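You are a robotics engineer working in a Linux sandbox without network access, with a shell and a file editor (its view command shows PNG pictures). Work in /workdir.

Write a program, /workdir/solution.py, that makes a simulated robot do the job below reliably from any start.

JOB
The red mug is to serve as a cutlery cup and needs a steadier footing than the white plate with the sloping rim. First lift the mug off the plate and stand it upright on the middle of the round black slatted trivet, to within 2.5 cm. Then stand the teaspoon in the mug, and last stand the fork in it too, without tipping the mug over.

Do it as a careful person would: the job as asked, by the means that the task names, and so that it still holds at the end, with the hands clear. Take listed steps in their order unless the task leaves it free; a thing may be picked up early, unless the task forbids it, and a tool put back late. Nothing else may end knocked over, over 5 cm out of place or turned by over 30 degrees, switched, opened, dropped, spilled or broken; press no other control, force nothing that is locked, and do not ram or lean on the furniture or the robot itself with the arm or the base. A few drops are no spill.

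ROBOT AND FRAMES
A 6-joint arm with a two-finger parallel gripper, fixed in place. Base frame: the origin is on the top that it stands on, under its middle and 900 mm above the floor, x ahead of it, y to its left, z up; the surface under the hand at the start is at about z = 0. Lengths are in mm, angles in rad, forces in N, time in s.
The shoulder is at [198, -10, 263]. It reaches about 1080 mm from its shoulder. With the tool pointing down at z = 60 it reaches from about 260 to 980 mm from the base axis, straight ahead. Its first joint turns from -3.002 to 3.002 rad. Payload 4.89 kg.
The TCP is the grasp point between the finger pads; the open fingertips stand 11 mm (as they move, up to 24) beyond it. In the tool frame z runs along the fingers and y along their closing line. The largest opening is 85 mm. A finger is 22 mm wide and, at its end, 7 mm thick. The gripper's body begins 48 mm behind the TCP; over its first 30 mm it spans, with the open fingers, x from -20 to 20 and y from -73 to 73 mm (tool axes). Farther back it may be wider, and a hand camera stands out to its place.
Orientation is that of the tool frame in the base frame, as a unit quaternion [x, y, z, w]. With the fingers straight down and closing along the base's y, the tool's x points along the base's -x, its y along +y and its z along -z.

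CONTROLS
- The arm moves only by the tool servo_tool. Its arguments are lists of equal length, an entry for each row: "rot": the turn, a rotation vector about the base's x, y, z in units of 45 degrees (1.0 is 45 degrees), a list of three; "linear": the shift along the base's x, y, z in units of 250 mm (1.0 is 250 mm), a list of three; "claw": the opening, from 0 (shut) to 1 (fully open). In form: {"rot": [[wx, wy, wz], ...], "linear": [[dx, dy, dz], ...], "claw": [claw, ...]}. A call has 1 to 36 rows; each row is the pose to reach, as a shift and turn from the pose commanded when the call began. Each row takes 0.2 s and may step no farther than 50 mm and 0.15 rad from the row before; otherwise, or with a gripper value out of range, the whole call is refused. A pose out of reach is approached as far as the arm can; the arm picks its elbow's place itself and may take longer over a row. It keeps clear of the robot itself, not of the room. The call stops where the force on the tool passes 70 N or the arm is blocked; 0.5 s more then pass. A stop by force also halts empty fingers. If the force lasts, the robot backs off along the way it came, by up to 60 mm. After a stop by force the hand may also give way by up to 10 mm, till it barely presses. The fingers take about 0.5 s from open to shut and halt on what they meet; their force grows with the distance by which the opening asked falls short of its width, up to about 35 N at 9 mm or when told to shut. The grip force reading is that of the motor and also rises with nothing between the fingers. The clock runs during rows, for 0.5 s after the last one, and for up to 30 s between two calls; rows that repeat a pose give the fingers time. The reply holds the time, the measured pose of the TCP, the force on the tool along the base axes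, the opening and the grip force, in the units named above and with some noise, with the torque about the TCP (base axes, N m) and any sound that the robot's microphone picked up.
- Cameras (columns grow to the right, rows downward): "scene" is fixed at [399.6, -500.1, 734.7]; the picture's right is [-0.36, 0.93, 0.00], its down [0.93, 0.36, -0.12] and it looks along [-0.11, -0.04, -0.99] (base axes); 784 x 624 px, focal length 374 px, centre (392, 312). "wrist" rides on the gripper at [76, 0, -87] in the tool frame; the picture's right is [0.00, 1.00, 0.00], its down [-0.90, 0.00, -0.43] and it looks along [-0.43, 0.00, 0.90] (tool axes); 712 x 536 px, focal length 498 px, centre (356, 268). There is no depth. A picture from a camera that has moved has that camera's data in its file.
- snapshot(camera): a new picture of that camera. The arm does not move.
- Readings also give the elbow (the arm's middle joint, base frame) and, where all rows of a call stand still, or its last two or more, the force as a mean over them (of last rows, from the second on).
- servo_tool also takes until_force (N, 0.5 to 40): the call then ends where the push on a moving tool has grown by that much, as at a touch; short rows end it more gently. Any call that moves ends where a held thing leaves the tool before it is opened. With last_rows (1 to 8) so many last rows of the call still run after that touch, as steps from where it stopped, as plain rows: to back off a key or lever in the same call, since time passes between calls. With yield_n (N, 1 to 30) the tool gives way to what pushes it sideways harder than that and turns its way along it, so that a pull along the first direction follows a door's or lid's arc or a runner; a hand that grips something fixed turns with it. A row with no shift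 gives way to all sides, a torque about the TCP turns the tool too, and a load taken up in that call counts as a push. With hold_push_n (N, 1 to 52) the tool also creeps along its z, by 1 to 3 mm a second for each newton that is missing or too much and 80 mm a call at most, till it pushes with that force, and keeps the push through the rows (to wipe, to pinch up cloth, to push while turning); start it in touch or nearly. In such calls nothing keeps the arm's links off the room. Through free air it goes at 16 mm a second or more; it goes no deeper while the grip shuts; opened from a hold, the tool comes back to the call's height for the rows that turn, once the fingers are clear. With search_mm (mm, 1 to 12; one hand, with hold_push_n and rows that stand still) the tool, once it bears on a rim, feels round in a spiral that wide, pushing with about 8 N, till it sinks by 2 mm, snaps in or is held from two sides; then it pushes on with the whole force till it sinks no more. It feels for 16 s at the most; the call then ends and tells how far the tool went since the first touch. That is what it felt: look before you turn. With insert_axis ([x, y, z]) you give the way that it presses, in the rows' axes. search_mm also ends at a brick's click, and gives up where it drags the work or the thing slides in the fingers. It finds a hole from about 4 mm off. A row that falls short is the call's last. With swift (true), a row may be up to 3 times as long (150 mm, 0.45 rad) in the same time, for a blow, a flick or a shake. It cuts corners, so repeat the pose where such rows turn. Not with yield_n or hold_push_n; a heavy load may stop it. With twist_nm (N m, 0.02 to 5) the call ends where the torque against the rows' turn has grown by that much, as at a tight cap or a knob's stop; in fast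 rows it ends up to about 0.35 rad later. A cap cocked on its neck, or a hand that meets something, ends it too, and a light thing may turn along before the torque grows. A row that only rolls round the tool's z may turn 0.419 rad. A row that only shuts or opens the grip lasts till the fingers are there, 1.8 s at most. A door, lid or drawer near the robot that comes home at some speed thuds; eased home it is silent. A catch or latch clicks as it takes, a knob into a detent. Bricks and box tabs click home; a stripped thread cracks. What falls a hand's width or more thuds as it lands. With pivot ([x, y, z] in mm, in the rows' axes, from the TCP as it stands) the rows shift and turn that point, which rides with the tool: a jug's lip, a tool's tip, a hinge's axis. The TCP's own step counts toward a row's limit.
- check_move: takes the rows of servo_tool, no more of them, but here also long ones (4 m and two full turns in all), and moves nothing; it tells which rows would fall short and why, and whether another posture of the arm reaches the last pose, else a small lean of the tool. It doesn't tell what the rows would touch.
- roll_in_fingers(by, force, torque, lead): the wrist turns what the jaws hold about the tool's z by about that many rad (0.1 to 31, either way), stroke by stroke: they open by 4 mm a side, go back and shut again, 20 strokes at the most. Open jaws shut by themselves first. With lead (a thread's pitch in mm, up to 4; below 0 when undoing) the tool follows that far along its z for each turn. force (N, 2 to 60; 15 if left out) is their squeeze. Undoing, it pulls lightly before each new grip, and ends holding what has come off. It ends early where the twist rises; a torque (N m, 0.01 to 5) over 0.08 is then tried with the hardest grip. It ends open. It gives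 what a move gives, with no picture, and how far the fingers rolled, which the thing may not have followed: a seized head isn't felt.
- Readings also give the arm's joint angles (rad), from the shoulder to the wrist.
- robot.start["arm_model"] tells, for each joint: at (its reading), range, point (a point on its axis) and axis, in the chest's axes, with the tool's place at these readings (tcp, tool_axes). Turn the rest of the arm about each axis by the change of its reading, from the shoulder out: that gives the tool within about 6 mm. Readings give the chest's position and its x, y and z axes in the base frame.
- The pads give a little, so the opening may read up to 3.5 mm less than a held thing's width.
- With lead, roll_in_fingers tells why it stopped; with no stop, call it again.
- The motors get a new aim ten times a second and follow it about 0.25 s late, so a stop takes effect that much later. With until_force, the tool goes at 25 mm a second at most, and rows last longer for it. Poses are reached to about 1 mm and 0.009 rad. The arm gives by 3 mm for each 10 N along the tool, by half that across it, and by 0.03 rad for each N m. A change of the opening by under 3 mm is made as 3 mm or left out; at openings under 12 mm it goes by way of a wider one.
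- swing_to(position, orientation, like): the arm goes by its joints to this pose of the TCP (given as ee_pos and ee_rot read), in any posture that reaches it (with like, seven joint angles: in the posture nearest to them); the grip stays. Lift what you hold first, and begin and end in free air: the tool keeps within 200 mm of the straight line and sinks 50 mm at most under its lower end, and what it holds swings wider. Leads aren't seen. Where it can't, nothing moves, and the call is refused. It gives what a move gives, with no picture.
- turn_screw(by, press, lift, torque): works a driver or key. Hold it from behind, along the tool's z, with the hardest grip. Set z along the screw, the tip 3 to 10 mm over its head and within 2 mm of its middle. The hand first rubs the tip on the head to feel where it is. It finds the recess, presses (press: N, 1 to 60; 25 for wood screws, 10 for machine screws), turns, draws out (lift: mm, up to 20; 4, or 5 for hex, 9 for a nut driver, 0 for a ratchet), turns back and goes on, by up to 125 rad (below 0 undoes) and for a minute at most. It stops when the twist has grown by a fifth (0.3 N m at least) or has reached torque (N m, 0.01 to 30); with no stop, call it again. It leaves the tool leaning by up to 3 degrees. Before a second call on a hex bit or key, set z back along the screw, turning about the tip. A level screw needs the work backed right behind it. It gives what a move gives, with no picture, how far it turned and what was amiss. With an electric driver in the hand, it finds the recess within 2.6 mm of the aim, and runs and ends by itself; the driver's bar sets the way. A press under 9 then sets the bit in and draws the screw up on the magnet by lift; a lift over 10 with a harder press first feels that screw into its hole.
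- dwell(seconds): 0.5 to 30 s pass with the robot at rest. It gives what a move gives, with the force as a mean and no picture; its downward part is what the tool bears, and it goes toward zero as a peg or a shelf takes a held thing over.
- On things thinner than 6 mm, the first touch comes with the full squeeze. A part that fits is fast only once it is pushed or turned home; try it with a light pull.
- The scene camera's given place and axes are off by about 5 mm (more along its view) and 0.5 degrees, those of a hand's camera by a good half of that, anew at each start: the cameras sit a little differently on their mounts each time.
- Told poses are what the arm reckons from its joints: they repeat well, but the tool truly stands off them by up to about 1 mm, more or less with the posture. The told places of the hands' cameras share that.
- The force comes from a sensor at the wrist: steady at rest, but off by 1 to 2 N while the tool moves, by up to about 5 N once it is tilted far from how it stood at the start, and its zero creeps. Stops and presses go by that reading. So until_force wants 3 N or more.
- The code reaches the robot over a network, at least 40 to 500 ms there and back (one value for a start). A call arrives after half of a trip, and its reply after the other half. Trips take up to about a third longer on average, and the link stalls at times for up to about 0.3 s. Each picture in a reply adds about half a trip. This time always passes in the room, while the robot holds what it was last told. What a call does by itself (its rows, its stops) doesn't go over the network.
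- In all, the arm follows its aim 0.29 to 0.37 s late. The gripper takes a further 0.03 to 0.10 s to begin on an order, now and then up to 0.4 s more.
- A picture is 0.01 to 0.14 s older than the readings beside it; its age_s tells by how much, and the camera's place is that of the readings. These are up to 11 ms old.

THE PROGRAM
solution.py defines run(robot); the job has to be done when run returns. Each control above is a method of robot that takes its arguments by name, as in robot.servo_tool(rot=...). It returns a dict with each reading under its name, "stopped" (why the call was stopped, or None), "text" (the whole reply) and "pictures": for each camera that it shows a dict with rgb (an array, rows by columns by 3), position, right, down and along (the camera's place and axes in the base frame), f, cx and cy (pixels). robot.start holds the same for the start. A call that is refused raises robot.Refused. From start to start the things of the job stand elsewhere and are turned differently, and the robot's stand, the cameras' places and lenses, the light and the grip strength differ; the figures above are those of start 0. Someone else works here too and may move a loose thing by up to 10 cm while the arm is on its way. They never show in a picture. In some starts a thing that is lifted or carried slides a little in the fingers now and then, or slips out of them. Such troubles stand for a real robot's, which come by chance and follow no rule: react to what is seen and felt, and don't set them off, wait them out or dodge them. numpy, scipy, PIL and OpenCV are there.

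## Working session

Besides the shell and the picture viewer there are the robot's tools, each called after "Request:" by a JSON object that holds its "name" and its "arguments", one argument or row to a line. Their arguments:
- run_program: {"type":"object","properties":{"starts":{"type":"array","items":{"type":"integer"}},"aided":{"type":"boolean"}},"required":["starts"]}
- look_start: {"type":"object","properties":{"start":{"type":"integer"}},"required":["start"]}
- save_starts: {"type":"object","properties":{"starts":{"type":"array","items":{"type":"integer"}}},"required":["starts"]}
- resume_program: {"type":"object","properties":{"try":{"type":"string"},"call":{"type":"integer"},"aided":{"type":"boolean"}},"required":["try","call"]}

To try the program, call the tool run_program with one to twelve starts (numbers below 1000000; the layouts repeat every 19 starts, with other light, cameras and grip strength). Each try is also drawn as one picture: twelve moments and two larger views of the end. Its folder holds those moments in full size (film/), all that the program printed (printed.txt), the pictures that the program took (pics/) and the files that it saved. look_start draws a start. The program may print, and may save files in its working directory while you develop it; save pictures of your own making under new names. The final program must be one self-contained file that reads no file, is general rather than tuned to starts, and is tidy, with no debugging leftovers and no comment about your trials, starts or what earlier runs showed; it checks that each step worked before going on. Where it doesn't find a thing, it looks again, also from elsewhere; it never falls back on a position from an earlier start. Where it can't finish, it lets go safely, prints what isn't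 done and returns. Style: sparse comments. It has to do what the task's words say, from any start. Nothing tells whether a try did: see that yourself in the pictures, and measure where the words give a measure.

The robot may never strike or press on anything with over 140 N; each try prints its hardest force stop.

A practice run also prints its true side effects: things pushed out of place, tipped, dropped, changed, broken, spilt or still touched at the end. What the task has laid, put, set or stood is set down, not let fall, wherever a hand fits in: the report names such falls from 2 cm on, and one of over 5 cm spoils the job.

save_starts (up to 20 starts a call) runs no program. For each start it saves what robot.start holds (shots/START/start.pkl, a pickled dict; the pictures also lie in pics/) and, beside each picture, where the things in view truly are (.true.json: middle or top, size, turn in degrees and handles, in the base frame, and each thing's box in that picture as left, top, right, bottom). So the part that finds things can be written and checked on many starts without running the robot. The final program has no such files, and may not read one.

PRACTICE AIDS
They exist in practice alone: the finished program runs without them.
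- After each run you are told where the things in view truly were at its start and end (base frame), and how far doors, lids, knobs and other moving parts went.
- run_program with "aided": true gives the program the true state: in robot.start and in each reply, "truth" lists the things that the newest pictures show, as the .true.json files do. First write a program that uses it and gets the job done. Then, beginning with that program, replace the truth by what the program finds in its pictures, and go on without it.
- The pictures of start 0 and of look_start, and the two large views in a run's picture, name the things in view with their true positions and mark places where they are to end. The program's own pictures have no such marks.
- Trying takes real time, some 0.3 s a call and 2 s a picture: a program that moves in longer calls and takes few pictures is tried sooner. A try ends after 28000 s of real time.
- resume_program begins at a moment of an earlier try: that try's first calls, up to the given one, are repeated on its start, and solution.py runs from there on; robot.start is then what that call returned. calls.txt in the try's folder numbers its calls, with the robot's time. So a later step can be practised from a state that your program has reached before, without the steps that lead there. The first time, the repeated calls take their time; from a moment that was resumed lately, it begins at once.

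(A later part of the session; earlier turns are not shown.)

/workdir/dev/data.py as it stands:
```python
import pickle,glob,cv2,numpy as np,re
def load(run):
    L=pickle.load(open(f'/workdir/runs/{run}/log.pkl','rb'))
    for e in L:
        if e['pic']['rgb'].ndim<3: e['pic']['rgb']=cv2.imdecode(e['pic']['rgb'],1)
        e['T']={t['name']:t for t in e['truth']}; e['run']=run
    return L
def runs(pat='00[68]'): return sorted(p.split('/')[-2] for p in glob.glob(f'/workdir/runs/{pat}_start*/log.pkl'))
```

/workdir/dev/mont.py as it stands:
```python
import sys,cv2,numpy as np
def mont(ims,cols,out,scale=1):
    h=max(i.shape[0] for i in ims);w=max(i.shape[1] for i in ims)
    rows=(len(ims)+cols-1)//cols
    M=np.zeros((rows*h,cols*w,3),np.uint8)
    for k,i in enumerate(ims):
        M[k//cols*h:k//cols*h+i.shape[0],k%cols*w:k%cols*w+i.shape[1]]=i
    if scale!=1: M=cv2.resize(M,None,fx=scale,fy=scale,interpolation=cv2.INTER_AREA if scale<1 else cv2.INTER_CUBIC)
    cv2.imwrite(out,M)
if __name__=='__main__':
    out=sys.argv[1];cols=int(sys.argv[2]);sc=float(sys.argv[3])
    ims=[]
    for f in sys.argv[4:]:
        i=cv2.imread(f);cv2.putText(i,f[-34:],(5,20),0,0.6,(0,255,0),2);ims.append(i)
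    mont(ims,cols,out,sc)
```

```bash
cd /workdir/dev && cat src/40_job.py
```

```text
# ---------------------------------------------------------------- the job

# Scores from which a fit is believed.
SURE = {"mug": 0.6, "trivet": 0.65, "teaspoon": 0.35, "fork": 0.37}
ATTEMPTS = 7


def middle(thing):
    return thing.top if isinstance(thing, Round) else thing.spine(0)


class Job:
    def __init__(self, robot):
        pictures = robot.start["pictures"]
        self.room = Room(np.array(robot.start["ee_pos"]), np.array(pictures["scene"]["position"]))
        self.things = self.room.things
        self.arm = Arm(robot, self.room)
        self.first_pose = self.arm.p, self.arm.R
        self.pad_pictures = []
        self.offset = np.zeros(3)
        self.hints = {}
        self.grasp = None
        self.held = None
        self.way_out = None
        self.released = {}
        self.tried_at = []
        self.handled = set()
        self.failed_holds = []
        self.least_width = 0.0
        self.open_view("wrist", pictures["wrist"])
        scene = self.open_view("scene", pictures["scene"])
        for top in self.spot("trivet", scene)[:1]:
            self.things["trivet"] = Round(top, TRIVET_R)
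        for top in self.spot("mug", scene)[:1]:
            self.things["mug"] = Round(top, MUG_R)
        self.note_egg_cup(scene)

    # ------------------------------------------------------------ looking

    def open_view(self, camera, picture):
        view, arm = View(picture), self.arm
        if camera == "wrist":
            if arm.width > FULL_OPENING - 1 and len(self.pad_pictures) < 8:
                self.pad_pictures.append(picture)
                offset, score = camera_offset(self.pad_pictures, *self.first_pose)
                self.offset = offset if score > 0.4 else self.offset
            view.eye += arm.R @ self.offset
        blocks = finger_blocks(arm.p, arm.R, arm.width) if camera == "wrist" else arm_blocks(arm.p, arm.R)
        return view.without(blocks + [grid(*(PEDESTAL + [[-4], [4]]).T).T])

    def look(self, camera="wrist"):
        return self.open_view(camera, self.arm.snapshot(camera))

    def inspect(self, target, distance, tried):
        """Point the hand camera at a place, from elsewhere than before; None if the arm can't."""
        for p, R in plan_views(self.arm, target, distance, tried):
            if self.arm.travel(p, R):
                view = self.look()
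                tried.append(view.eye)
                self.note_egg_cup(view)
                return view
        return None

    def note_egg_cup(self, view):
        for cup in find_egg_cups(view):
            if self.room.includes(cup.top, 90):
                self.things["egg cup"] = cup
                return

    def without_mug(self, view):
        return view.without(mug_blocks(self.things["mug"]))

    def spot(self, name, scene):
        """Places that the room's camera suggests for a thing."""
        if name == "mug":
            return spot_mug(scene)
        if name == "trivet":
            trivet, score = find_trivet(scene, SHOULDER, 1000)
            return [trivet.top] if score > 0.55 else []
        counter = self.room.counter()
        centre = (counter.min(0) + counter.max(0)) / 2
        spots = spot_piece(self.without_mug(scene), name, centre, apart(counter, centre).max(), 10)
        spots = [p for p, _ in spots if self.room.includes(p, 60) and not self.room.ground(p, 30)]
        return sorted(spots, key=lambda p: not self.room.includes(p, 10))

    def find(self, name, view):
        if name == "mug":
            return find_mug(view, view.on_level(view.centre, MUG_H + 10), 200)
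        centre = view.on_level(view.centre, 0)
        if name == "trivet":
            return find_trivet(view, centre, 300)
        view = self.without_mug(view)
        spots = [spot for spot in spot_piece(view, name, centre, 260, 5) if self.room.includes(spot[0], 120)]
        fits = [self.fit([view], name, *spot) for spot in spots[:3]]
        if name == "teaspoon":
            fits = [fit for fit in fits if not self.is_fork(view, *fit)]
        return best_of(fits)

    def fit(self, views, name, near, yaw, like=None):
        """A lying piece, in any way that it may lie near that place, or lying like a given one."""
        plate, ground = self.things["plate"], self.room.ground
        rests = RESTS[name] if name in self.handled else RESTS[name][:2]
        line = near + np.linspace(-1, 1, 15)[:, None] * PROFILES[name][-1, 0] * heading(yaw)
        under = [False, True][:1 + int(70 < apart(line, plate.top).min() < plate.radius + 12)]
        if like is not None:
            rests = [max(RESTS[name], key=lambda roll: like.axes[2, 1:] @ [np.sin(roll), np.cos(roll)])]
            under = [self.room.is_under_plate(like)]
        fits = [fit_lying(views, name, ground, near, yaw, rests)] if False in under else []
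        if True in under:
            views = [view.without([plate.top + circle(plate.radius + 1)]) for view in views]
            fits.append(fit_lying(views, name, partial(ground, on=("trivet",)), near, yaw, rests))
        return best_of(fits)

    def is_fork(self, view, spoon, score):
        """Whether the fork's outline explains a supposed teaspoon better."""
        yaw = bearing(spoon.axes[:, 0])
        return score > 0.2 and any(fit_lying([view], "fork", self.room.ground, spoon.spine(s), yaw, (0,))[1] > score
                                   for s in (-10, 0, 10))

    def places(self, name):
        """Where to look for a thing: where it was, where the room's camera hints, then all over."""
        start = self.hints.pop(name, middle(self.things[name]) if name in self.things else None)
        if start is not None:
            yield start
        yield from self.spot(name, self.look("scene"))[:2]
        spots = grid(*[np.arange(-900, 901, 170)] * 2, [MUG_H if name == "mug" else 0]).T
        spots = spots[self.room.includes(spots, 70) & (self.room.ahead(spots) > 170)]
        order = apart(spots, spots.mean(0) if start is None else start) + 10 * self.room.ground(spots)
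        for count, i in enumerate(np.argsort(order), 1):
            yield spots[i]
            if count % 4 == 0:
                yield from self.spot(name, self.look("scene"))[:1]

    def examine(self, name, target, tried):
        """Look at a place until what shows there is clear; returns the fit and the last view."""
        views, thing, score = [], None, 0.0
        for _ in range(4):
            view = self.inspect(target, 240 if name == "mug" else 300, tried)
            thing, score = self.find(name, view) if view else (None, 0.0)
            if score < (0.55 if name in self.handled else 0.75) * SURE[name]:
                break
            aimed, target = apart(middle(thing), target), middle(thing)
            if aimed > 80:
                views, score = [], 0.0
                continue
            if name in PROFILES:
                # Several views together tell more, and tell how a piece is rolled.
                views = views * int(aimed < 25) + [self.without_mug(view)]
                if len(views) > 1:
                    thing, score = self.fit(views, name, thing.origin, bearing(thing.axes[:, 0]))
                    score += 0.04 * len(views)
                elif thing.axes[2, 2] < 0.95 or name in self.handled:
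                    continue
            if score > SURE[name]:
                break
        return thing, score, view

    def locate(self, name, guess=True):
        """Find a thing in close, well-aimed pictures; with guess, the likeliest fit does at a pinch."""
        tried, fits = [], []
        for target in self.places(name):
            thing, score, view = self.examine(name, target, tried)
            if score > SURE[name]:
                self.things[name] = thing
                return view
            fits.append((thing, score))
        thing, score = best_of(fits)
        if guess and score > 0.7 * SURE[name]:
            self.things[name] = thing
            return None
        self.things.pop(name, None)
        raise Missing(f"the {name} is nowhere to be seen")

    def recheck_mug(self, view):
        """Measure the mug and the trivet anew in a picture from above; returns whether the mug shows."""
        mug, score = find_mug(view, self.things["mug"].top)
        if score > SURE["mug"]:
            self.things["mug"] = mug
            self.recheck_trivet(view, mug)
        return score > SURE["mug"]

    def recheck_trivet(self, view, mug):
        trivet, score = find_trivet(view.without(mug_blocks(mug)), self.things["trivet"].top)
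        if score > SURE["trivet"]:
            self.things["trivet"] = trivet
        return score > SURE["trivet"]

    def mug_is_home(self, tolerance):
        mug = self.things["mug"]
        return apart(mug.top, self.things["trivet"].top) < tolerance and abs(mug.top[2] - TRIVET_H - MUG_H) < 12

    # ------------------------------------------------------------ holding

    def close_on(self, name, grasp, widths, balls):
        """Shut the fingers and check that they have met the thing."""
        arm = self.arm
        arm.grip(0)
        if not widths[0] < arm.width < widths[1]:
            arm.grip(grasp.opening)
            raise Setback(f"the fingers missed the {name}")
        self.hints[name] = middle(self.things.pop(name))
        self.handled.add(name)
        self.held, self.grasp, arm.load = name, grasp, balls
        self.least_width = min(widths[0], arm.width / 2) if name in PROFILES else widths[0]

    def check_grip(self):
        if self.arm.width < self.least_width:
            raise Setback(f"the {self.held} slipped out")

    def let_go(self, opening):
        self.arm.grip(opening)
        self.held, self.arm.load = None, None

    def back_out(self, distance):
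        way, self.way_out = self.way_out, None
        self.arm.shift(distance * way)

    def recover(self):
        """Put back what is still held, and get the empty hand into free air."""
        arm = self.arm
        if self.held and arm.width < self.least_width:
            self.hints[self.held] = at_height(arm.p, MUG_H + 10 if self.held == "mug" else 0)
            self.held, arm.load = None, None
        if self.held:
            grasp = self.grasp
            if self.way_out is not None:
                self.back_out(lack(arm.p[2], 230 if self.held in PROFILES else 0))
            if apart(arm.p, grasp.p) < 10 or arm.travel(grasp.p + 45 * grasp.way_out, grasp.R):
                arm.feel(grasp.p - 2 * UP, grasp.R)
            else:
                arm.feel(at_height(arm.p, fingertip(arm.width)), arm.R)
            self.way_out = grasp.way_out
            self.let_go(grasp.opening)
        if arm.opening == 0 and arm.p[2] > 80:
            arm.grip(max(arm.width, 20.0))
        self.way_out = UP if self.way_out is None else self.way_out
        self.back_out(np.clip(190 - arm.p[2], 10, 85))
        arm.grip(FULL_OPENING)

    # ------------------------------------------------------------ the mug

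    def move_mug(self):
        self.locate("trivet")
        view = self.locate("mug")
        if "plate" not in self.things:
            plate, score = find_plate(view, self.things["mug"].top) if view else (None, 0.0)
            self.things["plate"] = plate if score > 0.18 else Round(at_height(self.things["mug"].top, PLATE_H), PLATE_R + 30)
        if self.mug_is_home(17):
            return
        self.set_mug_down(*self.take_mug())
        if not (self.recheck_mug(self.look()) and self.mug_is_home(17)):
            raise Setback("the mug does not stand on the middle of the trivet")

    def take_mug(self):
        """Lift the mug; returns its top and its handle's direction in the tool, and the turn to set it down with."""
        arm = self.arm
        for _ in range(4):
            for grasp, R_down in plan_mug_grips(self.room):
                if arm.travel(grasp.p + MUG_HOVER * grasp.way_out, grasp.R, grasp.p):
                    break
            else:
                raise Setback("the mug is out of reach")
            before = self.things["mug"]
            mug, score = find_mug(self.look(), before.top)
            if score < SURE["mug"]:
                raise Setback("the mug is no longer there")
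            self.things["mug"] = mug
            if length(mug.top - before.top) < 8 and np.cos(mug.handle - before.handle) > 0.98:
                break
        else:
            raise Setback("the mug does not stay put")
        grasp.p = mug.top - MUG_GRIP * UP
        arm.shift(grasp.p + (MUG_GRIP + 25) * grasp.way_out - arm.p)
        self.way_out = grasp.way_out
        if arm.feel(grasp.p, grasp.R):
            raise Setback("a finger met the mug's rim")
        mug, score = fit_mug(self.look(), mug.top)
        if score < SURE["mug"] or apart(mug.top, arm.p) > 6:
            raise Setback("the mug is not between the fingers")
        points, radii = mug_balls(self.things["mug"])
        handle = arm.R.T @ heading(self.things["mug"].handle)
        self.close_on("mug", grasp, (68, 83), np.c_[(points - arm.p) @ arm.R, radii])
        arm.shift(MUG_LIFT * UP, 10)
        self.check_grip()
        mug, score = fit_mug(self.look(), arm.p + MUG_GRIP * UP)
        sag = arm.p[2] + MUG_GRIP - mug.top[2]
        if score < SURE["mug"] or sag > 14:
            raise Setback("the mug has slid in the fingers")
        if sag > 5:
            arm.shift(sag * UP, 10)
        return arm.R.T @ (mug.top - arm.p), handle, R_down

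    def set_mug_down(self, top, handle, R):
        arm = self.arm

        def is_centred(tolerance):
            self.check_grip()
            mug = Round(arm.p + arm.R @ top, MUG_R, bearing(arm.R @ handle))
            if not self.recheck_trivet(self.look(), mug):
                self.locate("trivet")
            self.things["mug"] = mug
            return apart(self.things.pop("mug").top, self.things["trivet"].top) < tolerance, mug

        height = arm.p[2]
        for _ in range(4):
            goal = self.things["trivet"].top + MUG_H * UP - R @ top
            self.way_out = None
            if not arm.travel(at_height(goal, height), R, goal):
                raise Setback("the trivet is out of reach")
            if not is_centred(7)[0]:
                continue
            self.way_out = UP
            touched = arm.feel(goal - 10 * UP, R, 4.0)
            centred, mug = is_centred(10)
            if touched and centred:
                self.things["mug"] = mug
                self.let_go(FULL_OPENING)
                self.way_out = -arm.R[:, 2]
                return self.back_out(MUG_HOVER)
            arm.shift((height - arm.p[2]) * UP, 10)
        raise Setback("the mug does not come to rest on the trivet")

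    # ------------------------------------------------------------ the cutlery

    def stand_piece(self, name):
        near_mug = name in self.hints and apart(self.hints[name], self.things["mug"].top) < 130
        if near_mug and self.seen_in_mug(name, (1, -1), 0.34):
            return
        if name == "teaspoon" and "fork" not in self.things:
            with contextlib.suppress(Missing):
                self.locate("fork")
        try:
            self.locate(name, guess=name not in self.released)
        except Missing:
            if name not in self.released:
                raise
            self.things[name] = self.released[name]
            print(f"The {name} was let go inside the mug and lies nowhere else, but does not show clearly.")
            return
        self.released.pop(name, None)
        hold = self.take_piece(name)
        self.put_in_mug(hold)
        if not self.seen_in_mug(name, (hold.end,), 0.26):
            raise Setback(f"the {name} does not show in the mug")

    def seen_in_mug(self, name, ends, needed):
        tried = []
        for _ in range(3):
            view = self.inspect(self.things["mug"].top + 20 * UP, 270, tried)
            if view and self.recheck_mug(view):
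                piece, score = find_standing(view, name, self.things["mug"], ends)
                if score > needed:
                    self.things[name] = piece
                    return True
        return False

    def refit(self, name):
        """The piece in a picture from close by, allowing for a slide along its length."""
        view, piece = self.look(), self.things[name]
        yaw = bearing(piece.axes[:, 0])
        fits = [self.fit([view], name, piece.origin + s * heading(yaw), yaw, piece) for s in (0, -15, 15, -30, 30)]
        return max(fits, key=lambda fit: fit[1] - 0.002 * min(apart(fit[0].origin, piece.origin), 20))

    def approach(self, piece):
        holds = plan_holds(self.room, piece, self.failed_holds)
        for first in range(0, len(holds), 6):
            options = [(hold.cost + stand.cost, hold) for hold in holds[first:first + 6]
                       for stand in plan_stands(self.room, hold)[:1]]
            for _, hold in sorted(options, key=lambda option: option[0]):
                if self.arm.travel(hold.p + PIECE_HOVER * hold.way_out, hold.R, hold.p):
                    return hold
        raise Setback(f"the {piece.name} is out of reach")

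    def take_piece(self, name):
        arm, before = self.arm, self.things[name]
        again = any(apart(before.ends(), ends).max() < 8 for ends in self.tried_at if ends is not None)
        self.tried_at.append(before.ends())
        hold = self.approach(before)
        piece, score = self.refit(name)
        if score < 0.18 or apart(piece.ends(), before.ends()).max() > 9:
            if not again:
                raise Setback(f"the {name} has been moved")
            piece = before
        self.things[name] = piece
        hold.p = hold.p + (piece.spine(hold.station) - before.spine(hold.station)) * [1, 1, 0]
        arm.grip(hold.opening)
        self.way_out = hold.way_out
        arm.shift(hold.p + 35 * hold.way_out - arm.p)
        touched = arm.feel(hold.p + 4 * hold.way_out, hold.R)
        pressing = again or name in self.handled or hold.bite < 3.5 or self.room.ground(piece.ends()).any()
        touched = touched or arm.feel(hold.p - 6 * pressing * UP, hold.R, 1.2)
        if touched:
            arm.shift(0.5 * UP)
        found, score = self.refit(name)
        if not again and (score < 0.08 or apart(found.ends(), piece.ends()).max() > 10):
            raise Setback(f"the {name} is not between the fingers")
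        hold.piece = piece.seen_from(hold.p + (arm.p - hold.p) * UP, arm.R)
        self.failed_holds.append((name, hold.station))
        self.close_on(name, hold, (1.0, hold.opening - 5), hold.piece.balls())
        self.failed_holds.pop()
        if self.room.is_under_plate(piece):
            arm.shift(plan_withdrawal(arm), 8)
        self.back_out(45)
        self.check_grip()
        return hold

    def put_in_mug(self, hold):
        arm, name = self.arm, hold.piece.name
        mug_checked, failed = False, []
        for stand in plan_stands(self.room, hold)[:1]:
            arm.take_first(plan_carries(arm, stand))
        for _ in range(4):
            stands = plan_stands(self.room, hold)
            for stand in stands:
                if all(turn_between(stand.R, R) > 0.2 for R in failed) and arm.travel(stand.over, stand.R, stand.inside):
                    break
            else:
                self.failed_holds.append((name, hold.station))
                raise Setback(f"there is no way into the mug for the {name}")
            self.check_grip()
            self.way_out = unit(stand.over - stand.inside)
            arm.feel(stand.inside, stand.R)
            self.check_grip()
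            view, mug = self.look(), self.things["mug"]
            rim_shows = view.shows(mug.top + circle(MUG_R)).mean() > 0.3
            lost = rim_shows and not mug_checked and fit_mug(view, mug.top)[1] < 0.35
            if length(arm.p - stand.inside) < 15 and not lost:
                self.released[name] = hold.piece.carried_to(arm.p, arm.R)
                self.hints[name] = mug.top
                self.let_go(hold.opening - 6)
                self.way_out = -arm.R[:, 2]
                self.back_out(50)
                self.things[name] = self.released[name]
                arm.grip(FULL_OPENING)
                return
            self.back_out(length(stand.over - arm.p))
            self.locate("mug")
            mug_checked = True
            if not lost:
                failed.append(stand.R)
        raise Setback(f"the {name} does not go into the mug")


def run(robot):
    job = Job(robot)
    steps = [("stand the mug on the trivet", job.move_mug),
             ("stand the teaspoon in the mug", partial(job.stand_piece, "teaspoon")),
             ("stand the fork in the mug", partial(job.stand_piece, "fork"))]
    while steps:
        for _ in range(ATTEMPTS):
            try:
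                steps[0][1]()
                break
            except (Setback, robot.Refused) as setback:
                reason = setback
                print(f"Setback: {reason}.")
                with contextlib.suppress(Setback, robot.Refused):
                    job.recover()
        else:
            print(f"Not done: {'; '.join(text for text, _ in steps)}.")
            return
        steps.pop(0)
    offset = apart(job.things["mug"].top, job.things["trivet"].top)
    verdict = "Done" if job.mug_is_home(25) else "Not done: the mug has been shifted"
    print(f"{verdict}. The mug stands {offset:.0f} mm from the trivet's middle, with the teaspoon and the fork in it.")
```

```bash
cd /workdir/dev && cat src/25_sight.py src/26_find.py
```

```text
# ---------------------------------------------------------------- pictures

def blurred(image, sigma):
    return cv2.GaussianBlur(image, (0, 0), sigma) if sigma > 0.3 else image


def brightness(rgb):
    return np.log(rgb.mean(-1) + 20)


def redness(rgb):
    return (rgb[..., 0] - rgb[..., 1]) / (rgb[..., 0] + rgb[..., 1] + 10)


def edge_field(rgb):
    """The doubled angle of each pixel's edge as a vector; soft edges such as shadows count little."""
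    fine, coarse = (np.dstack([cv2.Scharr(blurred(brightness(rgb), sigma), cv2.CV_32F, dx, 1 - dx, scale=1 / 32)
                               for dx in (1, 0)]) for sigma in (0.8, 2.5))
    slope = length(fine)
    normal = fine / (slope[..., None] + 1e-9)
    sharp = np.maximum(slope - np.abs(dot(coarse, normal)) - 1.5 * np.median(slope), 0)
    return -doubled(normal) * (sharp / (sharp + 0.01))[..., None]


def doubled(direction):
    x, y = direction[..., 0], direction[..., 1]
    return np.stack([x * x - y * y, 2 * x * y], -1)


def climb(score, guess, steps, rounds=3):
    """Maximise a batch-wise score on ever finer grids round the guess; returns place and score."""
    offsets = grid(*[(0, -1, 1, -2, 2)] * len(steps)).T * steps
    for _ in range(rounds):
        for _ in range(3):
            values = score(guess + offsets)
            best = np.argmax(values)
            guess = guess + offsets[best]
            if best == 0:
                break
        offsets = offsets / 2.5
    return guess, float(values[best])


def peaks(scores, count, spacing):
    """Row and column of the highest entries that lie at least spacing apart."""
    scores = scores.astype(np.float32)
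    for _ in range(count):
        row, column = np.unravel_index(np.argmax(scores), scores.shape)
        if scores[row, column] <= 0:
            return
        yield row, column
        cv2.circle(scores, (int(column), int(row)), spacing, 0, -1)


def best_of(fits):
    return max(fits, key=lambda fit: fit[1], default=(None, 0.0))


def mean_seen(values, seen, least=0.5):
    """The mean over what shows, marked down where less than a given share does."""
    return (values * seen).sum(-1) / np.maximum(seen.sum(-1), least * seen.shape[-1])


def spread(chart, offsets, weights, step):
    """For each cell of a chart, the weighted sum of its values at these offsets."""
    cells = np.round(offsets[:, :2] / step).astype(int)
    size = np.abs(cells).max()
    kernel = np.zeros((2 * size + 1, 2 * size + 1), np.float32)
    np.add.at(kernel, (cells[:, 1] + size, cells[:, 0] + size), weights)
    return cv2.filter2D(chart, -1, kernel, borderType=cv2.BORDER_CONSTANT)


class View:
    """A picture with its camera.

    Clear is zero where something known is in the way. With a mouth (the mug's top), what lies deeper shows only
    through that.
    """

    def __init__(self, picture):
        self.rgb = picture["rgb"].astype(np.float32)
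        self.eye = np.array(picture["position"], float)
        self.axes = np.array([picture[key] for key in ("right", "down", "along")], float)
        self.focal, self.centre = picture["f"], np.array([picture["cx"], picture["cy"]]) - 0.5
        self.clear = np.zeros(self.rgb.shape[:2], np.float32)
        self.clear[3:-3, 3:-3] = 1
        self.mouth = None
        self.soft_edges = cache(self.soft_edges)

    @cached_property
    def edges(self):
        return edge_field(self.rgb)

    def soft_edges(self, sigma):
        """The blurred edge field and its strength."""
        edges = blurred(self.edges, sigma)
        return edges, length(edges)

    def pixels(self, points):
        local = (points - self.eye) @ self.axes.T
        return self.centre + self.focal * local[..., :2] / np.maximum(local[..., 2:], 1)

    def on_level(self, pixel, z):
        ray = self.axes[2] + ((np.asarray(pixel) - self.centre) / self.focal) @ self.axes[:2]
        return self.eye + ray * (z - self.eye[2]) / min(ray[2], -0.05)

    def scale(self, point):
        """Pixels to the mm at a point."""
        return self.focal / max((point - self.eye) @ self.axes[2], 60)

    def without(self, blocks):
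        """The view with convex bodies masked, each given by its corners."""
        view = copy.copy(self)
        view.clear = self.clear.copy()
        for corners in blocks:
            ahead = corners[(corners - self.eye) @ self.axes[2] > 10]
            if len(ahead) > 2:
                cv2.fillConvexPoly(view.clear, cv2.convexHull(self.pixels(ahead).astype(np.int32)), 0)
        return view

    def sample(self, image, points):
        pixels = self.pixels(points).astype(np.float32)
        values = cv2.remap(image, pixels.reshape(-1, pixels.shape[-2], 2), None, cv2.INTER_LINEAR)
        return values.reshape(pixels.shape[:-1] + image.shape[2:])

    def shows(self, points):
        clear = self.sample(self.clear, points)
        if self.mouth is None:
            return clear
        share = (self.eye[2] - self.mouth[2]) / (self.eye[2] - points[..., 2])
        crossing = self.eye + share[..., None] * (points - self.eye)
        return clear * ((share > 1) | (apart(crossing, self.mouth) < MUG_R - MUG_WALL))

    def contrast(self, image, high, low, full, least=0.5):
        """How surely (up to 1) an image is higher at some points than at their partners."""
        steps = self.sample(image, high) - self.sample(image, low)
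        return mean_seen(np.tanh(steps / full), self.shows(high) * self.shows(low), least)

    def alignment(self, edges, starts, ends, least=0.5):
        """How well (up to 1) an edge field follows these strokes."""
        middles = (starts + ends) / 2
        along = doubled(unit(self.pixels(ends) - self.pixels(starts)))
        return mean_seen(dot(self.sample(edges, middles), along), self.shows(middles), least)

    def chart(self, near, reach, step):
        """The picture laid flat on the level of a point, round it: places, colours and clear parts."""
        x, y = np.meshgrid(*[np.arange(-reach, reach, step)] * 2)
        points = near + np.dstack([x, y, 0 * x])
        clear = self.shows(points) > 0.99
        window = (ndimage.find_objects(clear.astype(int)) or [np.s_[:, :]])[0]
        rgb = blurred(self.rgb, 0.4 * step * self.scale(near))
        return points[window], self.sample(rgb, points[window]), clear[window].astype(np.float32)

    def patches(self, mask, z, least, most):
        """Middles, on a level, of a mask's patches of that many square mm, and whether each shows whole."""
        mask = cv2.morphologyEx((mask * self.clear).astype(np.uint8), cv2.MORPH_CLOSE, np.ones((5, 5)))
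        _, labels, stats, _ = cv2.connectedComponentsWithStats(mask)
        for label in 1 + np.argsort(-stats[1:, 4]):
            left, top, width, height, area = stats[label]
            middle = self.on_level([left + width / 2, top + height / 2], z)
            if least < area / self.scale(middle) ** 2 < most and apart(middle, SHOULDER) < 1100:
                yield middle, self.clear[ndimage.binary_dilation(labels == label, iterations=2)].all()


def finger_blocks(p, R, opening):
    tip, half = fingertip(opening), opening / 2
    pad = grid((-14, 13), (half - 1.5, half + 10), (tip + 2, tip - 40)).T
    finger = grid((-11, 11), (half + 5, half + 19), (tip - 8, tip - 42)).T
    links = np.vstack([grid((-22, 22), (half + 1, half + 38), [tip - 35]).T, grid((-22, 22), (10, 80), [-62]).T])
    return [place(block * [1, side, 1], p, R) for block in (pad, finger, links) for side in (-1, 1)]


def arm_blocks(p, R):
    arm = posture(p, R)
    aside = UPPER_OFFSET * arm["left"]
    links = [(at_height(SHOULDER, 0), SHOULDER, 85), (SHOULDER, SHOULDER + 1.2 * aside, 80),
             (SHOULDER + aside, arm["elbow"] + aside, 75), (arm["elbow"] + aside, arm["elbow"], 75),
             (arm["elbow"], arm["w1"], 55), (arm["w1"] - 30 * arm["left"], arm["w2"] + 30 * arm["left"], 58),
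             (arm["w2"] - 30 * arm["link"], p - TOOL_LINK * R[:, 2], 58),
             (p - (TOOL_LINK + 30) * R[:, 2], p - 110 * R[:, 2], 55),
             (at_height(MAST, 60), at_height(MAST, 900), 45)]
    ball = unit(grid(*[(-1, 0, 1)] * 3).T)
    hand = grid((-24, 24), (-78, 78), (-110, 25)).T, grid((-55, 108), (-28, 28), (-130, -75)).T
    return [np.vstack([a + r * ball, b + r * ball]) for a, b, r in links] + [place(block, p, R) for block in hand]


def mug_blocks(mug):
    body = np.vstack([mug.top + circle(MUG_R + 3, 24) - depth * UP for depth in (-2, MUG_H)])
    ear = grid((MUG_R, MUG_HANDLE + 3), (-12, 12), (-8, -80)).T
    return [body, place(ear, mug.top, frame(UP, heading(mug.handle)))]


def camera_offset(pictures, p, R):
    """How far the hand camera sits off its told place (tool axes), by the outline of the open pads.

    The pads stand still in all pictures, so they stand out in the mean; p and R belong to the first picture.
    """
    tip, half = fingertip(FULL_OPENING) - 0.5, FULL_OPENING / 2
    strokes = [((9.5, half + 1.5, tip), (9.5, half + 6.5, tip), (0.5, 0, 0.5)),
               ((7, half, tip), (-9, half, tip), (0, -0.5, 0.2)),
               ((-12, half, tip - 4), (-12, half, tip - 22), (-0.3, -0.4, 0))]
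    edge = np.vstack([np.linspace(a, b, 10) for a, b, _ in strokes])
    outside = np.repeat([away for _, _, away in strokes], 10, axis=0)
    view = View(pictures[0])
    light = blurred(brightness(np.mean([picture["rgb"] for picture in pictures], 0, np.float32)), 1.0)

    def score(offsets):
        pads = [[place((edge + way * outside) * [1, side, 1] - offsets[:, None], p, R) for way in (1, -1)]
                for side in (1, -1)]
        return np.sqrt(np.prod([np.maximum(view.contrast(light, *pad, 0.8), 0) for pad in pads], 0))

    trials = grid(*[np.arange(-7, 7.1, 0.7)] * 3).T
    return climb(score, trials[np.argmax(score(trials))], [0.3] * 3)


# ---------------------------------------------------------------- finding things; fits are (thing, score)

def spot_mug(view):
    rgb = blurred(view.rgb, 0.7)
    red = (redness(rgb) > 0.4) & (rgb[..., 0] > 50)
    return [at_height(middle, MUG_H + 10) for middle, _ in view.patches(red, 65, 120, 20000)]


def fit_mug(view, top):
    """Fit the line between the mug's white rim and its red wall."""
    red, scale = np.clip(redness(view.rgb), 0.05, 0.5), view.scale(top)
    for band, step in ((3.0, 1.5), (max(0.6, 1 / scale), 0.4)):
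        image = blurred(red, 0.35 * band * scale)
        ways = frame(top - view.eye, heading(0.0)).T * [[1], [1], [length(top - view.eye) / 75]]

        def score(shifts):
            tops = (top + shifts @ ways)[:, None]
            return view.contrast(image, tops + circle(MUG_GLAZE + band), tops + circle(MUG_GLAZE - band), 0.12, 0.25)

        shift, quality = climb(score, np.zeros(3), [step] * 3)
        top = top + shift @ ways
    return Round(top, MUG_R, handle_bearing(view, top)), quality


def handle_bearing(view, top):
    ways = np.radians(np.arange(0, 360, 2.0))
    out, side = heading(ways)[:, None], heading(ways + np.pi / 2)[:, None]
    arch = top + out * np.array([50, 57, 63, 68, 71])[:, None] - UP * np.array([15, 17, 21, 28, 38])[:, None]
    red = np.clip(redness(view.rgb), 0.25, 0.45)
    score = sum(view.contrast(red, arch + 3 * sign * side, arch + 12 * sign * side, 0.2, 1) for sign in (1, -1))
    return ways[np.argmax(ndimage.gaussian_filter1d(score, 1.5, mode="wrap"))]


def find_mug(view, near, reach=160):
    step = 1.5
    points, rgb, clear = view.chart(near, reach, step)
    red = cv2.dilate(np.clip(redness(rgb), 0.1, 0.35) - 0.1, np.ones((3, 3))) * clear
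    rings = np.vstack([circle(MUG_R + beside, 120) for beside in (1, -1, -7, -12)])
    scores = spread(red, rings, np.repeat([1, 1, -1, -1], 120), step)
    return best_of(fit_mug(view, points[cell]) for cell in peaks(scores, 3, 8))


def find_trivet(view, near, reach=160):
    """The trivet shows as a black ring with light all round it."""
    step, near = 3.0, at_height(near, TRIVET_H - 3)
    points, rgb, clear = view.chart(near, reach, step)
    black = np.clip(3 - rgb.mean(-1) / np.percentile(view.rgb.mean(-1), 85) / 0.15, 0, 1) * clear
    rings = np.vstack([circle(TRIVET_R + beside, 180) for beside in (-4, 12)])
    scores = spread(black, rings, np.repeat([1, -1], 180), step)

    def fit(guess):
        light = blurred(brightness(view.rgb), 1.2 * view.scale(guess))

        def score(places):
            tops = np.c_[places, np.full(len(places), near[2])][:, None]
            return view.contrast(light, tops + circle(TRIVET_R + 4), tops + circle(TRIVET_R - 3), 0.5, 0.45)

        xy, quality = climb(score, guess[:2], (2, 2), 2)
        return Round(at_height(xy, TRIVET_H), TRIVET_R), quality

    return best_of(fit(points[cell]) for cell in peaks(scores, 3, 8))


def find_plate(view, near):
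    edges, _ = view.soft_edges(1.2 * view.scale(at_height(near, PLATE_H)))
    rim = circle(PLATE_R, 90)

    def score(places):
        tops = np.c_[places, np.full(len(places), PLATE_H)][:, None]
        return view.alignment(edges, tops + rim, tops + np.roll(rim, 1, 0))

    trials = near[:2] + grid(*[np.arange(-60, 61, 2)] * 2).T
    xy, quality = climb(score, trials[np.argmax(score(trials))], (0.7, 0.7), 1)
    return Round(at_height(xy, PLATE_H), PLATE_R), quality


def find_egg_cups(view):
    red, green, blue = np.moveaxis(blurred(view.rgb, 0.7), -1, 0)
    mask = (blue > 1.15 * red + 2) & (blue > 1.05 * green)
    return [Round(at_height(middle, EGG_CUP_H), EGG_CUP_R + 8)
            for middle, whole in view.patches(mask, EGG_CUP_H / 2, 250, 5000) if whole]


@cache
def outline(name):
    """In a piece's frame: strokes (starts, ends) along its handle's and its head's edges, and blank points round it."""
    side = PROFILES[name]
    half = side[-1, 0]
    if name == "fork":
        tine = own_spine(name, [54, 70, 80, 90, half]) + [0, 3.4, 0]
        lines = [np.vstack([side[0] * [1, 0, 1], side]), tine]
    else:
        hollow = np.array([(28.5, 0, 1), (30, 5, 1), (35, 8.5, 1), (45, 10.5, 1), (55, 9, 1), (66, 4, 1)])
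        lines = [np.vstack([side[0] * [1, 0, 1], side, side[-1] * [1, 0, 1]]), hollow]
    for i, corners in enumerate(lines):
        run = np.r_[0, np.cumsum(length(np.diff(corners, axis=0)))]
        lines[i] = np.stack([np.interp(np.linspace(0, run[-1], int(run[-1] / 3)), run, part) for part in corners.T], -1)
    lines += [points * [1, -1, 1] for points in lines]
    starts, ends = np.vstack([points[:-1] for points in lines]), np.vstack([points[1:] for points in lines])
    head = starts[:, 0] > HEAD_START
    s = np.linspace(-half, half, 20)
    beside = [own_spine(name, s) + np.outer(np.interp(s, *side[:, :2].T) + gap, [0, sign, 0])
              for gap in (5, 14) for sign in (1, -1)]
    in_line = [own_spine(name, sign * (half + np.arange(6, 30, 4))) + [0, y, 0] for sign in (1, -1) for y in (-4, 0, 4)]
    return (starts[~head], ends[~head]), (starts[head], ends[head]), np.vstack(beside + in_line)


def fit_piece(views, name, pose, guess, steps, tidiness=0.8):
    """Fit a piece's outline in some views at once; pose turns columns of parameters into origins and axes."""
    *parts, blank = outline(name)

    def rate(trials, blur):
        origins, axes = pose(*trials.T)
        strokes, around = [[place(ends, origins, axes) for ends in part] for part in parts], place(blank, origins, axes)
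        total = 0
        for view in views:
            edges, busy = view.soft_edges(round(blur * view.scale(middle), 1))
            handle, head = (np.maximum(view.alignment(edges, *part, 0.4), 0.01) for part in strokes)
            total += np.sqrt(handle * head) - tidiness * mean_seen(view.sample(busy, around), view.shows(around))
        return total / len(views)

    middle = pose(*np.array([guess]).T)[0][0]
    for blur, stride, rounds in ((1.2, 1.5, 1), (0.5, 0.5, 2)):
        guess, quality = climb(partial(rate, blur=blur), guess, stride * np.array(steps), rounds)
    origins, axes = pose(*guess[:, None])
    return Piece(name, origins[0], axes[0]), quality


def fit_lying(views, name, ground, middle, yaw, rests):
    def pose(rest, x, y, yaw, lean):
        return lying(name, ground, x, y, yaw, rest + 0.4 * np.tanh(lean))

    fits = [fit_piece(views, name, partial(pose, rest), np.r_[middle[:2], yaw, 0], (1, 1, 0.016, 0.18))
            for rest in rests]
    return max(fits, key=lambda fit: fit[1] + 0.02 * fit[0].axes[2, 2])


def spot_piece(view, name, near, reach, count):
    """Likely places and bearings of a lying piece, from matching its outline all over a chart."""
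    step = 2.0
    points, rgb, clear = view.chart(at_height(near, 8), reach, step / 2)
    edges = edge_field(rgb) * cv2.erode(clear, np.ones((5, 5)))[..., None]
    edges, points = blurred(edges, 1.8)[::2, ::2], points[::2, ::2]
    layers = [np.ascontiguousarray(layer) for layer in (edges[..., 0], edges[..., 1], length(edges))]
    *parts, blank = outline(name)
    starts, ends = (np.vstack(points) for points in zip(*parts))
    weights = np.concatenate([np.full(len(part[0]), 0.5 / len(part[0])) for part in parts])
    yaws = np.radians(np.arange(0, 360, 4))
    scores = []
    for R in frame(UP, heading(yaws)):
        middles, along = (starts + ends) @ R.T / 2, doubled(unit((ends - starts) @ R[:2].T))
        scores.append(spread(layers[0], middles, along[:, 0] * weights, step)
                      + spread(layers[1], middles, along[:, 1] * weights, step)
                      - spread(layers[2], blank @ R.T, 0.8 / len(blank), step))
    turned = yaws[np.argmax(scores, 0)]
    return [(points[cell], turned[cell]) for cell in peaks(np.max(scores, 0), count, 10)]


def find_standing(view, name, mug, ends=(1, -1)):
    """A piece that stands in the mug, with one of the given ends down."""
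    def pose(end, rest, rim_way, askew, reach, lean):
        return standing(name, end, mug, rim_way, rim_way + np.pi + askew, reach, rest + 0.8 * np.tanh(lean))

    view = copy.copy(view)
    view.mouth = mug.top
    edges = view.soft_edges(round(1.2 * view.scale(mug.top), 1))[0]
    trials = grid(np.radians(np.arange(0, 360, 3)), np.radians(np.arange(-60, 61, 10)), (18, 24, 30), [0]).T
    seeds = []
    for way in itertools.product(ends, (0, np.pi)):
        origins, axes = pose(*way, *trials.T)
        rough = np.minimum(*(view.alignment(edges, place(starts, origins, axes), place(stops, origins, axes), 0.4)
                             for starts, stops in outline(name)[:2]))
        for sector in np.array_split(np.arange(len(trials)), 20):
            best = sector[np.argmax(rough[sector])]
            seeds.append((rough[best], partial(pose, *way), trials[best]))
    seeds.sort(key=lambda seed: -seed[0])
    return best_of(fit_piece([view], name, *seed[1:], (0.02, 0.05, 1.5, 0.12), tidiness=0.2) for seed in seeds[:6])
```

```bash
cd /workdir/dev && cat src/95_trace.py drop.py lg.sh ed.py; ls ../runs | tail -8; ./lg.sh '016_start12' '.' 170 | head -70
```

```text
# ================================================================ dev tracing
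_run = run


def run(robot):
    import pickle, builtins, time, traceback, sys
    global print
    f = open("log.txt", "w")
    np.set_printoptions(precision=1, suppress=True, linewidth=200)
    log, st = [], dict(clock=0.0, truth={}, state=robot.start)

    def say(*a):
        builtins.print("%5.0f" % st["clock"], *a, file=f, flush=True)

    def both(*a):
        say("##", *a); builtins.print(*a)
    print = both

    class Proxy:
        start, Refused = robot.start, robot.Refused
        def __getattr__(self, name):
            def call(**k):
                try:
                    r = getattr(robot, name)(**k)
                except robot.Refused as e:
                    say("REFUSED", name, e); raise
                st["clock"] = r.get("clock", st["clock"])
                if name == "check_move":
                    if "fall short" in r["text"]: say("  check:", r["text"][r["text"].find("("):][:110].replace("\n", " "))
                    return r
                if name != "snapshot":
                    st["state"] = r
                    heard = [l for l in r["text"].split("\n") if "heard" in l]
                    if r["stopped"] or heard: say("  STOP", (r["stopped"] or "")[:60], heard, "at", np.array(r["ee_pos"]), "w", r["gripper_width"], "F", r["force"])
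                q = st["state"]
                if name == "snapshot":
                    cam = k["camera"]; pic = dict(r["pictures"][cam]); pic["rgb"] = cv2.imencode(".png", pic["rgb"])[1]
                    fr = sys._getframe(); names = []
                    while fr:
                        names.append(fr.f_code.co_name); fr = fr.f_back
                    tag = "/".join(n for n in names[::-1] if n in Job.__dict__ and n not in ("look", "inspect"))
                    log.append(dict(tag=tag, cam=cam, pic=pic, truth=r.get("truth", []), p=np.array(q["ee_pos"]), R=Rotation.from_quat(q["ee_rot"]).as_matrix(), width=q["gripper_width"]))
                    st["truth"] = {t["name"]: t for t in r.get("truth", [])}
                    say("pic", len(log) - 1, cam, tag, np.array(q["ee_pos"]).round())
                return r
            return call

    def err(name, th):
        t = st["truth"].get(name)
        if th is None: return "none"
        if t is None: return "at %s" % middle(th).round()
        c = np.array(t["centre"])
        if name == "mug": return "err %s tilt %s" % (th.top - at_height(c - 18.5 * heading(np.radians(t["yaw"])), t["foot_top_z"][1]), t["tilt"])
        if name == "trivet": return "err %s" % (th.top - c)[:2]
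        return "err %s face %.1f tilt %s" % ((th.origin + 2 * th.axes[:, 2] - c) @ th.axes, th.axes[2, 2], t["tilt"])

    def wrap_fn(owner, name, show):
        orig = owner[name] if isinstance(owner, dict) else getattr(owner, name)
        def w(*a, **k):
            r = orig(*a, **k)
            text = show(r, *a, **k)
            if text: say("   ", name, text)
            return r
        if isinstance(owner, dict): owner[name] = w
        else: setattr(owner, name, w)
    G = globals()
    caller = lambda: sys._getframe(3).f_code.co_name
    wrap_fn(G, "camera_offset", lambda r, P, *a: len(P) in (1, 4) and "%s %.2f" % r)
    wrap_fn(G, "find_mug", lambda r, *a: "%.2f %s" % (r[1], err("mug", r[0])))
    wrap_fn(G, "fit_mug", lambda r, *a: caller() != "<genexpr>" and "%.2f %s" % (r[1], err("mug", r[0])))
    wrap_fn(G, "find_trivet", lambda r, *a: "%.2f %s" % (r[1], err("trivet", r[0])))
    wrap_fn(G, "find_plate", lambda r, *a: "%.2f" % r[1])
    wrap_fn(G, "find_standing", lambda r, v, n, *a: "%s %.2f %s" % (n, r[1], err(n, r[0])))
    wrap_fn(Job, "find", lambda r, s, n, v: n in PROFILES and "%s %.2f %s" % (n, r[1], err(n, r[0])))
    wrap_fn(Job, "examine", lambda r, s, n, *a: n in PROFILES and "%s %.2f %s" % (n, r[1], err(n, r[0])))
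    wrap_fn(Job, "look", lambda r, s, *a: s.held in PROFILES and "IN HAND " + err(s.held, s.grasp.piece.carried_to(s.arm.p, s.arm.R)) + " tiltpred %.0f" % np.degrees(np.arccos((s.arm.R @ s.grasp.piece.axes)[2, 2])))
    wrap_fn(Job, "refit", lambda r, s, n: "%s %.2f %s moved %.1f" % (n, r[1], err(n, r[0]), apart(r[0].ends(), s.things[n].ends()).max()))
    wrap_fn(Job, "approach", lambda h, s, pc: "end %d s %d tilt %.0f roll %.0f side %d open %.0f bite %.1f cost %.1f" % (
        h.end, h.station, np.degrees(np.arcsin(h.R[:, 2] @ pc.axes[:, 0] * h.end)), np.degrees(np.arcsin(h.R[:, 2] @ np.cross(UP, pc.axes[:, 0]))), np.sign(-h.R[:, 0] @ pc.axes[:, 0] * h.end), h.opening, h.bite, h.cost))
    wrap_fn(Job, "close_on", lambda r, s, n, g, *a: "%s w %.1f off %s tau %.0f" % (n, s.arm.width, s.arm.p - g.p, np.degrees(np.arccos(-g.R[2, 2]))))
    wrap_fn(Job, "let_go", lambda r, s, o: "at %s tau %.0f" % (s.arm.p, np.degrees(np.arccos(-s.arm.R[2, 2]))))
    wrap_fn(Arm, "take_first", lambda r, s, *a: s.load is not None and "%s to %s" % (r, s.p.round()))
    wrap_fn(Arm, "travel", lambda r, s, p, *a: not r and "NO WAY to %s" % p.round())
    try:
        _run(Proxy())
    except Exception:
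        both(traceback.format_exc())
    finally:
        say("end cpu %.0f" % time.process_time())
        pickle.dump(log, open("log.pkl", "wb"))


_follow = Arm.follow
DROPS = {"teaspoon": 1, "fork": 1, "mug": 0}
def _dropping(self, path, speed, **options):
    import sys
    if not hasattr(self, "rng"):
        self.rng = np.random.default_rng(int(self.robot.start["pictures"]["scene"]["rgb"].sum()) % 99991)
    f = sys._getframe(1)
    if f.f_code.co_name == "take_first" and self.load is not None:
        while f and not isinstance(f.f_locals.get("self"), Job): f = f.f_back
        name = f.f_locals["self"].held
        if DROPS.get(name):
            DROPS[name] -= 1
            k = max(2, int(len(path[0]) * self.rng.uniform(0.05, 0.8)))
            _follow(self, (path[0][:k], path[1][:k]), speed)
            self.grip(min(self.width + 10, 85)); self.shift(30 * UP * (name == "mug")); self.grip(0)
            raise Setback("DROP %s at %s" % (name, self.p.round()))
    return _follow(self, path, speed, **options)
Arm.follow = _dropping
#!/bin/bash
for d in /workdir/runs/$1; do echo "== $(basename $d)"; grep -E "${2:-.}" $d/log.txt | grep -v "${4:- pic }" | cut -c1-${3:-170} | sed 's/stand_piece\///; s/move_mug\///; s/  */ /g'; done
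def sub(p,a,b,n=1):
    p='/workdir/dev/src/'+p
    s=open(p).read(); assert a in s,(p,a); open(p,'w').write(s.replace(a,b) if n==0 else s.replace(a,b,n))
def between(p,a,b,new):
    p='/workdir/dev/src/'+p
    s=open(p).read(); i=s.index(a); j=s.index(b,i) if b else len(s); open(p,'w').write(s[:i]+new+s[j:])
015_start15
015_start16
015_start17
015_start7
016_start12
016_start18
016_start2
016_start9
== 016_start12
 0 camera_offset [ 3.3 -1.9 -3.4] 0.50
 0 find_trivet 0.74 at [759. 79. 18.]
 4 find_trivet 0.88 err [ 0.4 -1. ]
 8 find_mug 0.94 err [-1.8 1.1 -1.3] tilt 0
 8 find_plate 0.37
 12 camera_offset [-2.1 -4.5 3.9] 0.72
 12 find_mug 0.91 err [0.4 0.5 0.1] tilt 0
 17 fit_mug 1.00 err [-0. -0.4 1. ] tilt 0
 19 close_on mug w 77.1 off [-0.8 -0.4 0.6] tau 0
 22 STOP stopped in row 6: the held thing left the tool; the commande [] at [ 551.5 -232.5 125.3] w 0.0 F [1.0, -0.8, 11.8]
 22 ## Setback: stopped in row 6: the held thing left the tool; the commanded pose is now the measured one.
 29 find_trivet 0.91 err [ 0.5 -1.3]
 33 find_mug 0.97 err [ 0.6 1.2 -1.4] tilt 0
 36 find_mug 0.95 err [ 0.7 0.4 -0.1] tilt 0
 40 STOP stopped in row 9: the force on the tool changed by as much a [] at [ 551.9 -202. 82.4] w 19.8 F [-0.2, 0.2, 0.5]
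 40 ## Setback: a finger met the mug's rim.
 48 find_trivet 0.89 err [ 0.4 -0.7]
 52 find_mug 0.98 err [ 0.2 1. -1. ] tilt 0
 55 find_mug 0.91 err [0.4 0.7 0.2] tilt 0
 59 fit_mug 1.00 err [ 1.3 0.1 -0.7] tilt 0
 61 close_on mug w 77.1 off [ 0.1 0.2 -0.1] tau 0
 63 fit_mug 0.87 err [ 4.5 0.3 -7.4] tilt 0
 69 take_first True to [748. 87. 125.]
 69 find_trivet 0.91 err [ 3.6 -0.5]
 72 find_trivet 0.92 err [ 3.4 -0.7]
 76 take_first True to [751. 87. 126.]
 76 find_trivet 0.91 err [ 2.4 -0.5]
 78 find_trivet 0.92 err [ 4.4 -0.7]
 82 take_first True to [753. 87. 126.]
 82 find_trivet 0.91 err [ 2.6 -0.5]
 85 find_trivet 0.91 err [ 4.2 -0.7]
 89 take_first True to [752. 86. 126.]
 89 find_trivet 0.91 err [ 3.2 -0.5]
 91 find_trivet 0.92 err [ 4. -0.7]
 94 ## Setback: the mug does not come to rest on the trivet.
 99 take_first True to [ 552. -201. 127.]
 102 STOP stopped in row 10: the force on the tool changed by as much [] at [ 551.8 -201.8 91.4] w 77.1 F [0.1, 0.6, -1.9]
 103 let_go at [ 551.8 -201.8 91.3] tau 0
 110 find_trivet 0.89 err [ 0.5 -1.1]
 114 find_mug 0.98 err [ 0.1 1.7 -1. ] tilt 0
 117 find_mug 0.91 err [0.2 1.1 0.1] tilt 0
 121 fit_mug 0.97 err [ 0.6 -0.1 0.3] tilt 0
 124 close_on mug w 77.4 off [-0.2 0.2 0.8] tau 0
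 126 fit_mug 0.73 err [-5.2 -0.6 13.3] tilt 0
 132 take_first True to [756. 87. 125.]
 132 find_trivet 0.91 err [ 3.7 -0.9]
 134 STOP stopped in row 6: the force on the tool changed by as much a [] at [755.4 86.6 112.2] w 77.4 F [-0.5, 0.1, -2.4]
 134 find_trivet 0.92 err [ 3.9 -0.7]
 135 let_go at [755.4 86.7 112.2] tau 0
 138 find_mug 0.93 err [-0.3 0.8 0.4] tilt 0
 138 find_trivet 0.91 err [ 2.1 -0.5]
 146 find fork 0.59 err [ 2.1 -0.1 -0.8] face 1.0 tilt 0
 152 find fork 0.60 err [ 1.1 -1.1 -1.9] face 1.0 tilt 0
 152 examine fork 0.60 err [ 1.1 -1.1 -1.9] face 1.0 tilt 0
 161 find teaspoon 0.46 err [-1.8 1. 2.5] face 1.0 tilt 0
 161 examine teaspoon 0.46 err [-1.8 1. 2.5] face 1.0 tilt 0
 171 approach end 1 s -20 tilt 28 roll 0 side -1 open 26 bite 3.4 cost 2.3
 171 refit teaspoon 0.39 err [-1.2 -0.7 2.3] face 1.0 tilt 0 moved 1.9
 180 STOP stopped in row 7: the force on the tool changed by as much a [] at [382.5 61.4 26.5] w 25.6 F [-0.1, -0.1, 1.4]
 182 refit teaspoon 0.30 err [-1.1 -0.9 1.9] face 1.0 tilt 0 moved 1.1
 185 close_on teaspoon w 7.7 off [-0.1 -0.2 -0.2] tau 28
 187 STOP stopped in row 6: the held thing left the tool; the commande [] at [381.9 61.7 71.8] w 0.0 F [-0.6, -0.2, 1.0]
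 187 ## Setback: stopped in row 6: the held thing left the tool; the commanded pose is now the measured one.
 193 find teaspoon 0.49 err [-0.3 -0.7 2.2] face 1.0 tilt 18
 200 find teaspoon 0.45 err [ 0.1 -3. 3.3] face 1.0 tilt 18
 200 examine teaspoon 0.49 err [-0.6 -1. 2.1] face 1.0 tilt 18
 208 approach end 1 s -20 tilt 28 roll 0 side -1 open 26 bite 3.2 cost 2.5
 208 refit teaspoon 0.40 err [-1.2 -1.6 3.2] face 1.0 tilt 18 moved 1.1
 218 STOP stopped in row 6: the force on the tool changed by as much a [] at [384.8 71.6 26.7] w 25.6 F [-0.7, -0.3, 2.0]
```

```bash
cd /workdir/dev && sed -n 1,40p ../runs/016_start12/calls.txt | cut -c1-200; grep " pic " ../runs/016_start12/log.txt | head -32; cat pick.py
```

```text
1 0.5 s check_move
2 3.8 s servo_tool
3 4.0 s snapshot
4 4.6 s check_move
5 7.5 s servo_tool
6 7.7 s snapshot
7 8.5 s check_move
8 11.9 s servo_tool
9 12.1 s snapshot
10 14.0 s servo_tool
11 16.8 s servo_tool
12 17.0 s snapshot
13 19.2 s servo_tool
14 21.6 s servo_tool
15 23.5 s servo_tool
16 25.7 s servo_tool
17 25.9 s check_move
18 29.3 s servo_tool
19 29.5 s snapshot
20 29.9 s check_move
21 33.1 s servo_tool
22 33.3 s snapshot
23 33.7 s check_move
24 35.6 s servo_tool
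25 35.8 s snapshot
26 37.6 s servo_tool
27 40.5 s servo_tool
28 42.9 s servo_tool
29 44.7 s servo_tool
30 45.0 s check_move
31 48.2 s servo_tool
32 48.4 s snapshot
33 48.8 s check_move
34 52.0 s servo_tool
35 52.2 s snapshot
36 52.9 s check_move
37 54.7 s servo_tool
38 54.9 s snapshot
39 56.8 s servo_tool
40 59.4 s servo_tool
    4 pic 0 wrist move_mug/locate/examine [751.  74. 214.]
    8 pic 1 wrist move_mug/locate/examine [ 533. -150.  228.]
   12 pic 2 wrist move_mug/take_mug [ 549. -229.  151.]
   17 pic 3 wrist move_mug/take_mug [ 550. -231.   81.]
   29 pic 4 wrist move_mug/locate/examine [745.  82. 213.]
   33 pic 5 wrist move_mug/locate/examine [ 588. -227.  238.]
   36 pic 6 wrist move_mug/take_mug [ 552. -200.  152.]
   48 pic 7 wrist move_mug/locate/examine [746.  81. 213.]
   52 pic 8 wrist move_mug/locate/examine [ 585. -201.  235.]
   55 pic 9 wrist move_mug/take_mug [ 552. -201.  152.]
   59 pic 10 wrist move_mug/take_mug [ 552. -201.   81.]
   63 pic 11 wrist move_mug/take_mug [ 552. -201.  119.]
   69 pic 12 wrist move_mug/set_mug_down [748.  87. 125.]
   72 pic 13 wrist move_mug/set_mug_down [748.  86.  98.]
   76 pic 14 wrist move_mug/set_mug_down [751.  87. 126.]
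   78 pic 15 wrist move_mug/set_mug_down [752.  86.  97.]
   82 pic 16 wrist move_mug/set_mug_down [753.  87. 126.]
   85 pic 17 wrist move_mug/set_mug_down [752.  86.  97.]
   89 pic 18 wrist move_mug/set_mug_down [752.  86. 126.]
   91 pic 19 wrist move_mug/set_mug_down [752.  87.  97.]
  110 pic 20 wrist move_mug/locate/examine [748.  83. 213.]
  114 pic 21 wrist move_mug/locate/examine [ 585. -202.  236.]
  117 pic 22 wrist move_mug/take_mug [ 557. -201.  151.]
  121 pic 23 wrist move_mug/take_mug [ 556. -202.   81.]
  126 pic 24 wrist move_mug/take_mug [ 557. -202.  119.]
  132 pic 25 wrist move_mug/set_mug_down [756.  87. 125.]
  134 pic 26 wrist move_mug/set_mug_down [755.  87. 112.]
  138 pic 27 wrist move_mug [756.  86. 185.]
  138 pic 28 scene stand_piece/locate/places [756.  86. 185.]
  146 pic 29 wrist stand_piece/locate/examine [489. -61. 192.]
  152 pic 30 wrist stand_piece/locate/examine [ 322. -133.  205.]
  152 pic 31 scene stand_piece/locate/places [ 322. -133.  205.]
import sys,cv2
from data import *
from mont import mont
run=sys.argv[1]; L=load(run); ims=[]
for i in map(int,sys.argv[2].split(',')):
    e=L[i]; im=e['pic']['rgb'][:,:,::-1].copy(); cv2.putText(im,f"{i} {e['tag']}",(5,25),0,0.8,(0,255,0),2); ims.append(cv2.resize(im,(712,536)))
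mont(ims,int(sys.argv[3]),'a.png',float(sys.argv[4]))
```

```bash
cd /workdir/dev && python pick.py 016_start12 10,11,23,24 2 0.7
```

```text
(no output)
```

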